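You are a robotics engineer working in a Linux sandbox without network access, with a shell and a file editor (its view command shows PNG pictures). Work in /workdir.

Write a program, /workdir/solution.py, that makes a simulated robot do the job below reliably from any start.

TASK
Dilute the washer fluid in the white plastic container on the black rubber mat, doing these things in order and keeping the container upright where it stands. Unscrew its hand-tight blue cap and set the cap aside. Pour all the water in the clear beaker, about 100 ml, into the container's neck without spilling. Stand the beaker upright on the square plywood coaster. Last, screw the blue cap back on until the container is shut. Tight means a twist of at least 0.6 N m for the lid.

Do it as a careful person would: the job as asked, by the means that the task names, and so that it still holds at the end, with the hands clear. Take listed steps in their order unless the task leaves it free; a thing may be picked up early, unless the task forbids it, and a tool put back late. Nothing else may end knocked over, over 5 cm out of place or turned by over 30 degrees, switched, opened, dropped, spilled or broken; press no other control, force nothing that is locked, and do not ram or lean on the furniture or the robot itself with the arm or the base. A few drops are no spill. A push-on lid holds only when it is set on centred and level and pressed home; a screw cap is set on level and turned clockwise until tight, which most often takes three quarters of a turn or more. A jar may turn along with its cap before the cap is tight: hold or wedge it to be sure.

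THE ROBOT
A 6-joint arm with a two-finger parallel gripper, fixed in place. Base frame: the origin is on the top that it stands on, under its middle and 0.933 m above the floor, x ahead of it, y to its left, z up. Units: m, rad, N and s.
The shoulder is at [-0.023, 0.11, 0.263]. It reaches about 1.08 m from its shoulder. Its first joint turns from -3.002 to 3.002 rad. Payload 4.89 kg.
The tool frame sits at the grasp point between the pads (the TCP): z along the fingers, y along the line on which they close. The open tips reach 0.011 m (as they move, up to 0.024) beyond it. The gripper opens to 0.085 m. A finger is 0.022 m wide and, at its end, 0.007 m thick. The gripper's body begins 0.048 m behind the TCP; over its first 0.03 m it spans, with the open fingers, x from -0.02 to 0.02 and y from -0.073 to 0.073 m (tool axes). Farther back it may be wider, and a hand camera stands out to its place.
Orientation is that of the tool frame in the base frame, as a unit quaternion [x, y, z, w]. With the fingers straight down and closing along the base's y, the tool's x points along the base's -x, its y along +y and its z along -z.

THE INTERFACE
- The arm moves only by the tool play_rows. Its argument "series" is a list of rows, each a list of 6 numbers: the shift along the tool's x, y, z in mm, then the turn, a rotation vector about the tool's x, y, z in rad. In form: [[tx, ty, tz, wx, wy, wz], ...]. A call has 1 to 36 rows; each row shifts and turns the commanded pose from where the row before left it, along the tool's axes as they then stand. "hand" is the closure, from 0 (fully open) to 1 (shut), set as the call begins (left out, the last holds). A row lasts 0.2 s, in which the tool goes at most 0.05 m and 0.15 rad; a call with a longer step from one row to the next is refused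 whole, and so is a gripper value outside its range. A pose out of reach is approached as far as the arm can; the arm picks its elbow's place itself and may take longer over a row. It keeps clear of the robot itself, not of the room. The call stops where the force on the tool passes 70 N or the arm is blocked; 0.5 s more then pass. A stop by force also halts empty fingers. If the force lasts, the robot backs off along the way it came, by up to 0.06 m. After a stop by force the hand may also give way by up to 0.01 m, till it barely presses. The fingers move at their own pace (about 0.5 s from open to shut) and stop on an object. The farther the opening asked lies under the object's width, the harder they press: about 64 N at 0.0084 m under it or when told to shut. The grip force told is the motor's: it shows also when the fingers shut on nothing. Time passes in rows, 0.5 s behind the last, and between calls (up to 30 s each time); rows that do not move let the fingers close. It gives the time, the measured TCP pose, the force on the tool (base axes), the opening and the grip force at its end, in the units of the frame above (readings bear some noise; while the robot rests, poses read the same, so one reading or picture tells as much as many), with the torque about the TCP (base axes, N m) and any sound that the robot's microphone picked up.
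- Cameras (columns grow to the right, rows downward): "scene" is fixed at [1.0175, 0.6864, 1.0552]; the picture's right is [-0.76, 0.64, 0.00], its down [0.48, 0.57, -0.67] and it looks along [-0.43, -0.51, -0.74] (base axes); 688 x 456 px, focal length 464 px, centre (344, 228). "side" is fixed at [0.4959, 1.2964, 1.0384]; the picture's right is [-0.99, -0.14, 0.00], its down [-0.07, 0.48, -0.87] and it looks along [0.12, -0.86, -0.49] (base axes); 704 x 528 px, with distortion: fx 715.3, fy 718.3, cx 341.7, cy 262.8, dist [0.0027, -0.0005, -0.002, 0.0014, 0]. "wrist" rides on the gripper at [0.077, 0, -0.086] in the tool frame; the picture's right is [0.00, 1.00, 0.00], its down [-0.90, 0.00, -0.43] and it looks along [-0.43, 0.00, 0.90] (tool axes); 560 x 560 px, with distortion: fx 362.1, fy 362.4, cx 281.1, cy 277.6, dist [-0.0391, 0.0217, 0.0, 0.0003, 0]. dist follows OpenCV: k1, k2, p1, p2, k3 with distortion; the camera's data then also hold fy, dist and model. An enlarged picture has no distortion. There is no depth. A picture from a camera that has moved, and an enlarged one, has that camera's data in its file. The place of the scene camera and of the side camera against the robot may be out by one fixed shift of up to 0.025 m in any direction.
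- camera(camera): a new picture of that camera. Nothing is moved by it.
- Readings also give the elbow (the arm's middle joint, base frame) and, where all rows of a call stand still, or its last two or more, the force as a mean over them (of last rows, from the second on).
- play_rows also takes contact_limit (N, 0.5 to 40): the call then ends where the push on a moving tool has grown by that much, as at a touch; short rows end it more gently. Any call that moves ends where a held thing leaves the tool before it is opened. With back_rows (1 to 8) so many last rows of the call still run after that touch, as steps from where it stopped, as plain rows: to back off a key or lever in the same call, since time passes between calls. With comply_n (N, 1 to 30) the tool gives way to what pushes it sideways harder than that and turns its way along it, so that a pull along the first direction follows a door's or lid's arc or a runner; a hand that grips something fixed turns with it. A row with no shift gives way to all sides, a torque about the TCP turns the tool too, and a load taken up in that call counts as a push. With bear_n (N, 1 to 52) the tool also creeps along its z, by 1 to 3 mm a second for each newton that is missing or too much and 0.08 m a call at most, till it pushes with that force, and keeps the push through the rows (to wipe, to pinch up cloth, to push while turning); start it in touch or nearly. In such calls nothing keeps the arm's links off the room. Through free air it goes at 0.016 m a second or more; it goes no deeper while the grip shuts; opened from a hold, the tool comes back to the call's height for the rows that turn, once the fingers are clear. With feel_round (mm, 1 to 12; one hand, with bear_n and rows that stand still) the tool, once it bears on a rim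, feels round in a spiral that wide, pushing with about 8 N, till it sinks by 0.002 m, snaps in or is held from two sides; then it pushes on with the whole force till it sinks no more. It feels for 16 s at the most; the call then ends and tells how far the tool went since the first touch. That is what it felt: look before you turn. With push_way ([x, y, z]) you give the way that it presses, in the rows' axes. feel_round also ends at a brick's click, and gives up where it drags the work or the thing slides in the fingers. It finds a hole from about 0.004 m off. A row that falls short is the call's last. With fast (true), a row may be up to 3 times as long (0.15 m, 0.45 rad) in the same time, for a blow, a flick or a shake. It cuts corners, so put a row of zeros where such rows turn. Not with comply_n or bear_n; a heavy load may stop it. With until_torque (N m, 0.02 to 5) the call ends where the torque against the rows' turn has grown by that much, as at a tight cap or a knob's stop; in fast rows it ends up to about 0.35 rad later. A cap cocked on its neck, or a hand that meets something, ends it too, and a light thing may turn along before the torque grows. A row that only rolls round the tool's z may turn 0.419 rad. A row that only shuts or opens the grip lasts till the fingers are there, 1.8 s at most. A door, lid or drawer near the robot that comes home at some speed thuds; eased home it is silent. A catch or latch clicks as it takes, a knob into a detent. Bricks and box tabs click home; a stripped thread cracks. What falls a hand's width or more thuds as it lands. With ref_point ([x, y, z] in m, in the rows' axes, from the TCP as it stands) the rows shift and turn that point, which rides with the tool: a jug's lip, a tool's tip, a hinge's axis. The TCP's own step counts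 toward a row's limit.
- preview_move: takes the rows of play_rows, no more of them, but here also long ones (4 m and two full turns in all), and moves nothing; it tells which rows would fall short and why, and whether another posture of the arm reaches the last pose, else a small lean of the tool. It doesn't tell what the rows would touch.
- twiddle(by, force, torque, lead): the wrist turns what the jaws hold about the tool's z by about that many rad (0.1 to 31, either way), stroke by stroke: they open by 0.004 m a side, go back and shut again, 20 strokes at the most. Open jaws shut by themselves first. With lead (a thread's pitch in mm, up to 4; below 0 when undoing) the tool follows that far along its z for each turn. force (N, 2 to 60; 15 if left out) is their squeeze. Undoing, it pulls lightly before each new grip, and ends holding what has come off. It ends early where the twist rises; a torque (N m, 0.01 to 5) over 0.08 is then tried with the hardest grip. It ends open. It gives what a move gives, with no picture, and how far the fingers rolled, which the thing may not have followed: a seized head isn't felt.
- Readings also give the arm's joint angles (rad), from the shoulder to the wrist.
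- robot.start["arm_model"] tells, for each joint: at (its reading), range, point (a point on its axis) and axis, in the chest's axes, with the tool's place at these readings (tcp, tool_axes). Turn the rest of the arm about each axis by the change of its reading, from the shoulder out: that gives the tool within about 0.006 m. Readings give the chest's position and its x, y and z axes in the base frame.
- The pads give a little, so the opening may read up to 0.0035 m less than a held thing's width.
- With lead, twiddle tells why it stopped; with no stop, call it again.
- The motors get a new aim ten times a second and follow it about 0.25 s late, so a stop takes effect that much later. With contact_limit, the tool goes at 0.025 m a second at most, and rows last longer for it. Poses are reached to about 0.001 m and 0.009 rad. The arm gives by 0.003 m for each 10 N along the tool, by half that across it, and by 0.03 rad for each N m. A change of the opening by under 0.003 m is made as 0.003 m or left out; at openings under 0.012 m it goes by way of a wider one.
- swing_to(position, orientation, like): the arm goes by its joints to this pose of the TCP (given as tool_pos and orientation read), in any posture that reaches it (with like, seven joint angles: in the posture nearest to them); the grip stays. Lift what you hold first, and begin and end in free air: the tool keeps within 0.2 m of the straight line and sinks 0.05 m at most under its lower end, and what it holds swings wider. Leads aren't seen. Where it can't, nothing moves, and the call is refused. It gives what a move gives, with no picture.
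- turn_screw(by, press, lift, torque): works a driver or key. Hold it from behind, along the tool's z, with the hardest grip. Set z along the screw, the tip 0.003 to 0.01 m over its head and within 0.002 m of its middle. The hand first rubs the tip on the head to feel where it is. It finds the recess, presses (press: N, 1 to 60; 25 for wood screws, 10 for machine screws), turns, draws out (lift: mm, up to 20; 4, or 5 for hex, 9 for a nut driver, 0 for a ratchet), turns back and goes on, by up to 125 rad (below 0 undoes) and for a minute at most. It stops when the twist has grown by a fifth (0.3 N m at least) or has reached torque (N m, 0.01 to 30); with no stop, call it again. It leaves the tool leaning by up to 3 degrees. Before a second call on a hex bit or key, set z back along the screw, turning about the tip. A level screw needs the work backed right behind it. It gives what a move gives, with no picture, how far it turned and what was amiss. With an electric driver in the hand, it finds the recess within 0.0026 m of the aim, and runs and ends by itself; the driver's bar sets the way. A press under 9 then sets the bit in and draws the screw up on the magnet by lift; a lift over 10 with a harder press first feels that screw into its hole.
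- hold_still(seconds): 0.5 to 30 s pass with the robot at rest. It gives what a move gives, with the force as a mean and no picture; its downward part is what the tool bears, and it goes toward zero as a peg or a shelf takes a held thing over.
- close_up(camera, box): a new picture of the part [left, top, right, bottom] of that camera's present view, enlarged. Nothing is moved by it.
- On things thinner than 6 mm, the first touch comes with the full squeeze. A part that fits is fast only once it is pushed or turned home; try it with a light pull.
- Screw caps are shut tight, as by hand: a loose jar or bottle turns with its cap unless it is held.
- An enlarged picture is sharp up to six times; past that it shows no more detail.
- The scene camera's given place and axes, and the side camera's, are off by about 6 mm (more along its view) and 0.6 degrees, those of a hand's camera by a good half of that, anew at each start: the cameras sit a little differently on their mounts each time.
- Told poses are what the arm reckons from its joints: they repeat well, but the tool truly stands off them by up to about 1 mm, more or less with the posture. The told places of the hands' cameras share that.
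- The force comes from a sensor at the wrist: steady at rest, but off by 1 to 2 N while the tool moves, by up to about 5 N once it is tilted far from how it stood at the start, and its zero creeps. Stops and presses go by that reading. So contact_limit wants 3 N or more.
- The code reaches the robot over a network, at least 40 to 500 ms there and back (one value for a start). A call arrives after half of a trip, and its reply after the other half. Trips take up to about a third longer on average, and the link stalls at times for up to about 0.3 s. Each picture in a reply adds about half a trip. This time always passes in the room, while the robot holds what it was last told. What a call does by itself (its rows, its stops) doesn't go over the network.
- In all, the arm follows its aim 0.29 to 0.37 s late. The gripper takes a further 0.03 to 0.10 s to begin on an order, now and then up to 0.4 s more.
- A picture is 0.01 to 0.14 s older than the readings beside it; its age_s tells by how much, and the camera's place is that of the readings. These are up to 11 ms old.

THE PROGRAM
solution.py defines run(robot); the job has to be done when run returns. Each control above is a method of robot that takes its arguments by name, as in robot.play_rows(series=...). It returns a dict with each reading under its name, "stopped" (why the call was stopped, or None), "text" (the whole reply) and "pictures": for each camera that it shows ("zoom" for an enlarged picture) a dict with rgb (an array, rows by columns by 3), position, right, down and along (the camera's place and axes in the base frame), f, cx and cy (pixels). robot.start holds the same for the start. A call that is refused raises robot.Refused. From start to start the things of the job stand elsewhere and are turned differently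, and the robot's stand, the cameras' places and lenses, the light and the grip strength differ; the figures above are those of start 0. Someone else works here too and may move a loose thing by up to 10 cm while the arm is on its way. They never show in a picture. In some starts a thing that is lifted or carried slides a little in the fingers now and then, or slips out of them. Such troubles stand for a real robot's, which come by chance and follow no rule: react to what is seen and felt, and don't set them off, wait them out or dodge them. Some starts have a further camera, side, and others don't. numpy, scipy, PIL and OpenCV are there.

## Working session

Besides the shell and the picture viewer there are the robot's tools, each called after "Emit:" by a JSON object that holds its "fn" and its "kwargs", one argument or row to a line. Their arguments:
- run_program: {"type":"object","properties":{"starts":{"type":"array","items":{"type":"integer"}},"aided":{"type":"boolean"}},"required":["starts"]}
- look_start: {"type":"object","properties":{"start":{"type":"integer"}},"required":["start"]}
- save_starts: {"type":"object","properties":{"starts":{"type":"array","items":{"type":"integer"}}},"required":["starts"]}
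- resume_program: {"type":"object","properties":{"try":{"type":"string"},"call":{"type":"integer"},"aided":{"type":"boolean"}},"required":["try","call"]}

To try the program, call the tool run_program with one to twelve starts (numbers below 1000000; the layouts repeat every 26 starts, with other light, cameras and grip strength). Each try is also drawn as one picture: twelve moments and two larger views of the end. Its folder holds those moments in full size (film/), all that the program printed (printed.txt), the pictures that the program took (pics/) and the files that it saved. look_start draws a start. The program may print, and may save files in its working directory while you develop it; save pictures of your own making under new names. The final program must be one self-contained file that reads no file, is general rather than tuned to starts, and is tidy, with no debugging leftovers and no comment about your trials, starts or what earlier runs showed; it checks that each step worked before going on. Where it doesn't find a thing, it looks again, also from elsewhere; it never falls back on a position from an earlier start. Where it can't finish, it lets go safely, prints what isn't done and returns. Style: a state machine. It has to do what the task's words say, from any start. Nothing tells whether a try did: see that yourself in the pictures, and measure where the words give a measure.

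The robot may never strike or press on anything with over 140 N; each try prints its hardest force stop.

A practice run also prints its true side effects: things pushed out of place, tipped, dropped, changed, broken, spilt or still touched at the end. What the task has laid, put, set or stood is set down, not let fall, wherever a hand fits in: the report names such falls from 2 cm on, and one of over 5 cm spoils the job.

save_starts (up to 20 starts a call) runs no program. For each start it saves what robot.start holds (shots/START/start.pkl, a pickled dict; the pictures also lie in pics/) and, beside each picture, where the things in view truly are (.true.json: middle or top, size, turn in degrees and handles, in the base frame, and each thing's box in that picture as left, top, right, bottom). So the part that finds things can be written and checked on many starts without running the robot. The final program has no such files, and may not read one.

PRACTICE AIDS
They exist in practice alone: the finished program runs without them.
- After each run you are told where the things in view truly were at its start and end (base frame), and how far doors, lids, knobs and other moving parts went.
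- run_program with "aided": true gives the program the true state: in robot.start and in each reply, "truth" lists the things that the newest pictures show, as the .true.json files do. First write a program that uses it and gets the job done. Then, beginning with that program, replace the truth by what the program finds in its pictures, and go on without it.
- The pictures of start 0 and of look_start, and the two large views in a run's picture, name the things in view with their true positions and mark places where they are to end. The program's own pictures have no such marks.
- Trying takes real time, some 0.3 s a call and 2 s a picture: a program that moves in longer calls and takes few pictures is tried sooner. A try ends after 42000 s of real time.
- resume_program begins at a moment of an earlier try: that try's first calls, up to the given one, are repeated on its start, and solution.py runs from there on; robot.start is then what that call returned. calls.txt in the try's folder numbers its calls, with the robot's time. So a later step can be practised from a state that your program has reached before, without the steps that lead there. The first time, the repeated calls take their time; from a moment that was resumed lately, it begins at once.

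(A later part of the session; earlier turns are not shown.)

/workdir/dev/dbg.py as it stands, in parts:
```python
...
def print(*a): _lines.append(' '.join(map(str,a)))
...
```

```bash
cd /workdir && python - <<'EOF'
import glob,re
for f in sorted(glob.glob('runs/023*/log.txt')):
    L=open(f).read().split('\n'); a=L.index('UNSCREW'); b=L.index('SET_CAP_ASIDE')
    o=[]
    for l in L[a:b]:
        m=re.search(r'play_rows t=\d+ \[.*?, .*?, (.*?)\].*mean force: \[.*, .*, (.*?)\]',l)
        if m: o.append('%s@%s'%(m.group(2),m.group(1)[3:]))
        elif 'hand' in l: o.append('|')
        elif 'torque grew' in l: o.append('T')
    print(f[9:16],' '.join(o))
EOF
grep -h -A1 "bear_n': 22" runs/023_start{4,5,6,8,11,12}/log.txt | grep -v "^--" | cut -c1-170 | head -70
```

```text
start11 | 0.04@085 -3.84@084 -8.28@084 -1.47@084 | | -0.21@096 -0.23@114 -0.6@121 -0.21@144 -0.51@151
start12 | -2.07@087 -4.26@087 -8.2@087 1.63@087 | | 0.14@094 0.44@113 -0.07@123 -0.21@141 -0.27@153
start13 | -1.35@083 -4.75@083 1.64@083 | | -0.1@097 -0.22@104 0.18@124 0.07@139 0.22@153
start14 | -2.58@082 -5.89@082 -1.06@082 | | 0.0@098 -0.13@106 -0.65@129 -0.82@139 -0.76@155
start15 | -2.24@085 -5.58@085 -0.91@084 | | -0.49@1 -0.74@109 -1.13@127 -0.42@146 -0.05@155
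start16 | -1.96@085 -5.43@085 1.8@084 | | 0.71@102 0.29@111 0.41@131 0.05@138 -0.38@163
start17 | -2.83@089 -6.02@089 -1.3@089 | | -0.46@104 -0.32@116 -0.87@136 -0.93@145 -0.7@164
start4/ | -1.8@088 -4.19@088 -8.64@088 1.84@088 | | 0.38@105 0.22@124 -0.02@132 -0.36@152 -0.1@161
start5/ | -2.79@082 -6.14@082 -1.85@082 | | -0.9@099 -0.55@115 -0.15@126 -0.57@143 -0.49@164
start6/ | -1.91@092 -5.32@092 0.67@092 | | -0.4@103 -0.41@116 -0.35@14 -0.07@157 0.02@171
start8/ | -2.08@083 -4.65@083 -9.01@083 1.97@083 | | -0.03@096 0.02@105 -0.1@124 -0.23@135 -0.31@154
start9/ | -2.06@087 -5.59@087 2.03@087 | | -0.18@102 -0.42@119 -0.26@129 -0.12@15 -0.43@157
  #40 play_rows{'bear_n': 22} t=83 [0.578, -0.2356, 0.3071] F [-3.8, 2.3, 22.9] M [0.15, 0.2, -0.09] w 0.0474 g 59.0 
  #41 play_rows{'bear_n': 2, 'until_torque': 0.5} t=87 [0.5778, -0.2354, 0.3079] F [2.5, -1.1, 2.3] M [-0.01, -0.04, -0.07] w 0.0474 g 59.2 
  #159 play_rows{'bear_n': 22} t=323 [0.5779, -0.2352, 0.3062] F [-3.9, 1.8, 23.0] M [0.21, 0.15, 0.51] w 0.0474 g 60.1 
  #160 play_rows{'bear_n': 22} t=326 [0.5779, -0.2352, 0.3061] F [-4.4, 1.8, 23.0] M [0.19, 0.06, 0.66] w 0.0474 g 59.6 
  #161 play_rows{'bear_n': 22} t=328 [0.5779, -0.2352, 0.3061] F [0.1, 0.6, 20.2] M [0.16, 0.16, 0.8] w 0.0474 g 59.4 
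  #162 play_rows{'bear_n': 22} t=330 [0.5779, -0.2352, 0.3061] F [-0.4, 1.0, 22.1] M [0.16, 0.18, 0.94] w 0.0474 g 59.8 
  #163 play_rows{'bear_n': 22} t=333 [0.5779, -0.2352, 0.306] F [-0.8, 0.7, 22.2] M [0.17, 0.13, 1.1] w 0.0474 g 60.0 
screwed 4.583593805417243
  #40 play_rows{'bear_n': 22} t=98 [0.2183, -0.545, 0.3065] F [-1.4, 4.3, 21.6] M [0.32, -0.27, -0.07] w 0.0476 g 66.5 
  #41 play_rows{'bear_n': 2, 'until_torque': 0.5} t=102 [0.2184, -0.5442, 0.3073] F [3.1, -0.8, 0.7] M [0.1, 0.01, -0.03] w 0.0476 g 66.5 
  #165 play_rows{'bear_n': 22} t=404 [0.2179, -0.5435, 0.3061] F [-1.1, 4.0, 21.0] M [0.22, -0.05, 0.55] w 0.0476 g 66.8 
  #166 play_rows{'bear_n': 22} t=407 [0.218, -0.5435, 0.306] F [-2.1, 0.7, 22.7] M [0.3, -0.09, 0.69] w 0.0476 g 67.4 
  #167 play_rows{'bear_n': 22} t=410 [0.218, -0.5435, 0.306] F [0.3, -0.6, 22.2] M [0.31, -0.15, 0.86] w 0.0476 g 66.9 
    JUG TURNED -10.0 -11.0
  #168 play_rows{'bear_n': 22} t=412 [0.218, -0.5436, 0.306] F [1.9, -0.7, 20.0] M [0.27, 0.08, 0.98] w 0.0476 g 66.2 
  #169 play_rows{'bear_n': 22} t=415 [0.2181, -0.5436, 0.3059] F [-1.6, 0.8, 21.8] M [0.27, 0.01, 1.12] w 0.0476 g 66.7 
screwed 4.619022317966717
  #41 play_rows{'bear_n': 22} t=92 [0.5505, -0.6533, 0.3078] F [-1.8, 1.4, 23.8] M [0.56, -0.23, -0.02] w 0.0472 g 59.4 
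  #42 play_rows{'bear_n': 2, 'until_torque': 0.5} t=96 [0.5505, -0.6538, 0.3083] F [3.6, -5.0, 3.4] M [0.35, 0.05, -0.06] w 0.0472 g 58.8 
  #159 play_rows{'bear_n': 22} t=344 [0.5517, -0.6541, 0.3066] F [1.2, -0.2, 22.7] M [0.34, 0.28, 0.5] w 0.0472 g 59.3 
  #160 play_rows{'bear_n': 22} t=346 [0.5517, -0.6541, 0.3066] F [1.1, -0.6, 20.8] M [0.49, 0.22, 0.65] w 0.0472 g 59.2 
  #161 play_rows{'bear_n': 22} t=349 [0.5517, -0.6541, 0.3066] F [0.6, 0.4, 22.9] M [0.27, 0.23, 0.81] w 0.0472 g 59.1 
  #162 play_rows{'bear_n': 22} t=351 [0.5516, -0.6541, 0.3065] F [0.8, -1.3, 21.6] M [0.49, 0.19, 0.84] w 0.0472 g 59.8 
  #163 play_rows{'bear_n': 22} t=353 [0.5516, -0.6542, 0.3065] F [-1.1, -1.7, 22.8] M [0.69, 0.39, 1.07] w 0.0472 g 60.0 
screwed 4.603589099852585
  #40 play_rows{'bear_n': 22} t=86 [0.5354, -0.0267, 0.3069] F [-3.3, 4.0, 22.1] M [0.38, 0.0, -0.07] w 0.0471 g 72.4 
  #41 play_rows{'bear_n': 2, 'until_torque': 0.5} t=90 [0.535, -0.0263, 0.3074] F [-0.4, -0.2, 2.9] M [0.03, 0.05, -0.05] w 0.0468 g 72.1 
  #166 play_rows{'bear_n': 22} t=341 [0.5352, -0.0269, 0.3062] F [-4.7, 0.9, 21.6] M [0.06, 0.17, 0.51] w 0.0477 g 74.7 
  #167 play_rows{'bear_n': 22} t=344 [0.5351, -0.0268, 0.3062] F [-2.1, -0.6, 21.4] M [0.04, 0.22, 0.66] w 0.0477 g 74.4 
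  #168 play_rows{'bear_n': 22} t=346 [0.5351, -0.0269, 0.3062] F [0.7, 1.6, 21.2] M [0.06, 0.27, 0.82] w 0.0477 g 74.4 
  #169 play_rows{'bear_n': 22} t=348 [0.535, -0.0266, 0.306] F [0.0, 1.6, 23.6] M [0.03, 0.3, 0.96] w 0.0477 g 74.9 
screwed 4.802865552551924
  #42 play_rows{'bear_n': 22} t=101 [0.8608, 0.2295, 0.3073] F [-0.8, -0.1, 21.7] M [-0.1, 0.24, -0.07] w 0.0476 g 83.4 
  #43 play_rows{'bear_n': 2, 'until_torque': 0.5} t=105 [0.8611, 0.2296, 0.3079] F [1.2, -3.1, 2.1] M [0.17, -0.12, -0.05] w 0.0476 g 82.0 
  #165 play_rows{'bear_n': 22} t=365 [0.8611, 0.2306, 0.3053] F [0.1, 0.6, 22.7] M [-0.11, 0.4, 0.54] w 0.0472 g 83.5 
  #166 play_rows{'bear_n': 22} t=367 [0.8611, 0.2307, 0.3053] F [-0.1, 0.3, 21.2] M [-0.08, 0.34, 0.68] w 0.0472 g 82.8 
  #167 play_rows{'bear_n': 22} t=370 [0.8611, 0.2309, 0.3054] F [0.6, 0.8, 23.5] M [-0.06, 0.42, 0.76] w 0.0472 g 83.5 
  #168 play_rows{'bear_n': 22} t=372 [0.8612, 0.2309, 0.3055] F [-0.6, 0.9, 21.3] M [-0.11, 0.18, 0.91] w 0.0472 g 82.8 
  #169 play_rows{'bear_n': 22} t=375 [0.8612, 0.2308, 0.3054] F [1.5, -1.1, 22.4] M [-0.32, 0.19, 0.99] w 0.0472 g 82.5 
screwed 4.618412455675179
  #40 play_rows{'bear_n': 22} t=95 [0.3335, -0.5911, 0.3068] F [-1.4, 3.8, 21.3] M [0.69, -0.29, -0.09] w 0.0476 g 66.0 
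  #41 play_rows{'bear_n': 2, 'until_torque': 0.5} t=99 [0.3337, -0.5912, 0.3074] F [2.1, -5.4, 1.9] M [0.51, 0.12, -0.06] w 0.0476 g 65.5 
  #159 play_rows{'bear_n': 22} t=368 [0.3348, -0.5901, 0.3059] F [-1.4, 6.2, 22.7] M [-0.05, 0.06, 0.48] w 0.0473 g 66.3 
  #160 play_rows{'bear_n': 22} t=371 [0.3348, -0.5902, 0.3058] F [0.5, 2.0, 20.3] M [-0.05, 0.26, 0.62] w 0.0473 g 65.3 
  #161 play_rows{'bear_n': 22} t=373 [0.3348, -0.5901, 0.3057] F [-0.2, -1.1, 21.7] M [-0.09, 0.28, 0.78] w 0.0473 g 66.1 
  #162 play_rows{'bear_n': 22} t=376 [0.3349, -0.5902, 0.3056] F [2.3, -0.3, 24.0] M [0.01, 0.37, 0.93] w 0.0473 g 65.5 
  #163 play_rows{'bear_n': 22} t=379 [0.335, -0.5903, 0.3055] F [-1.7, 1.2, 21.8] M [0.03, 0.41, 1.03] w 0.0473 g 65.7 
screwed 4.624012400569008
```

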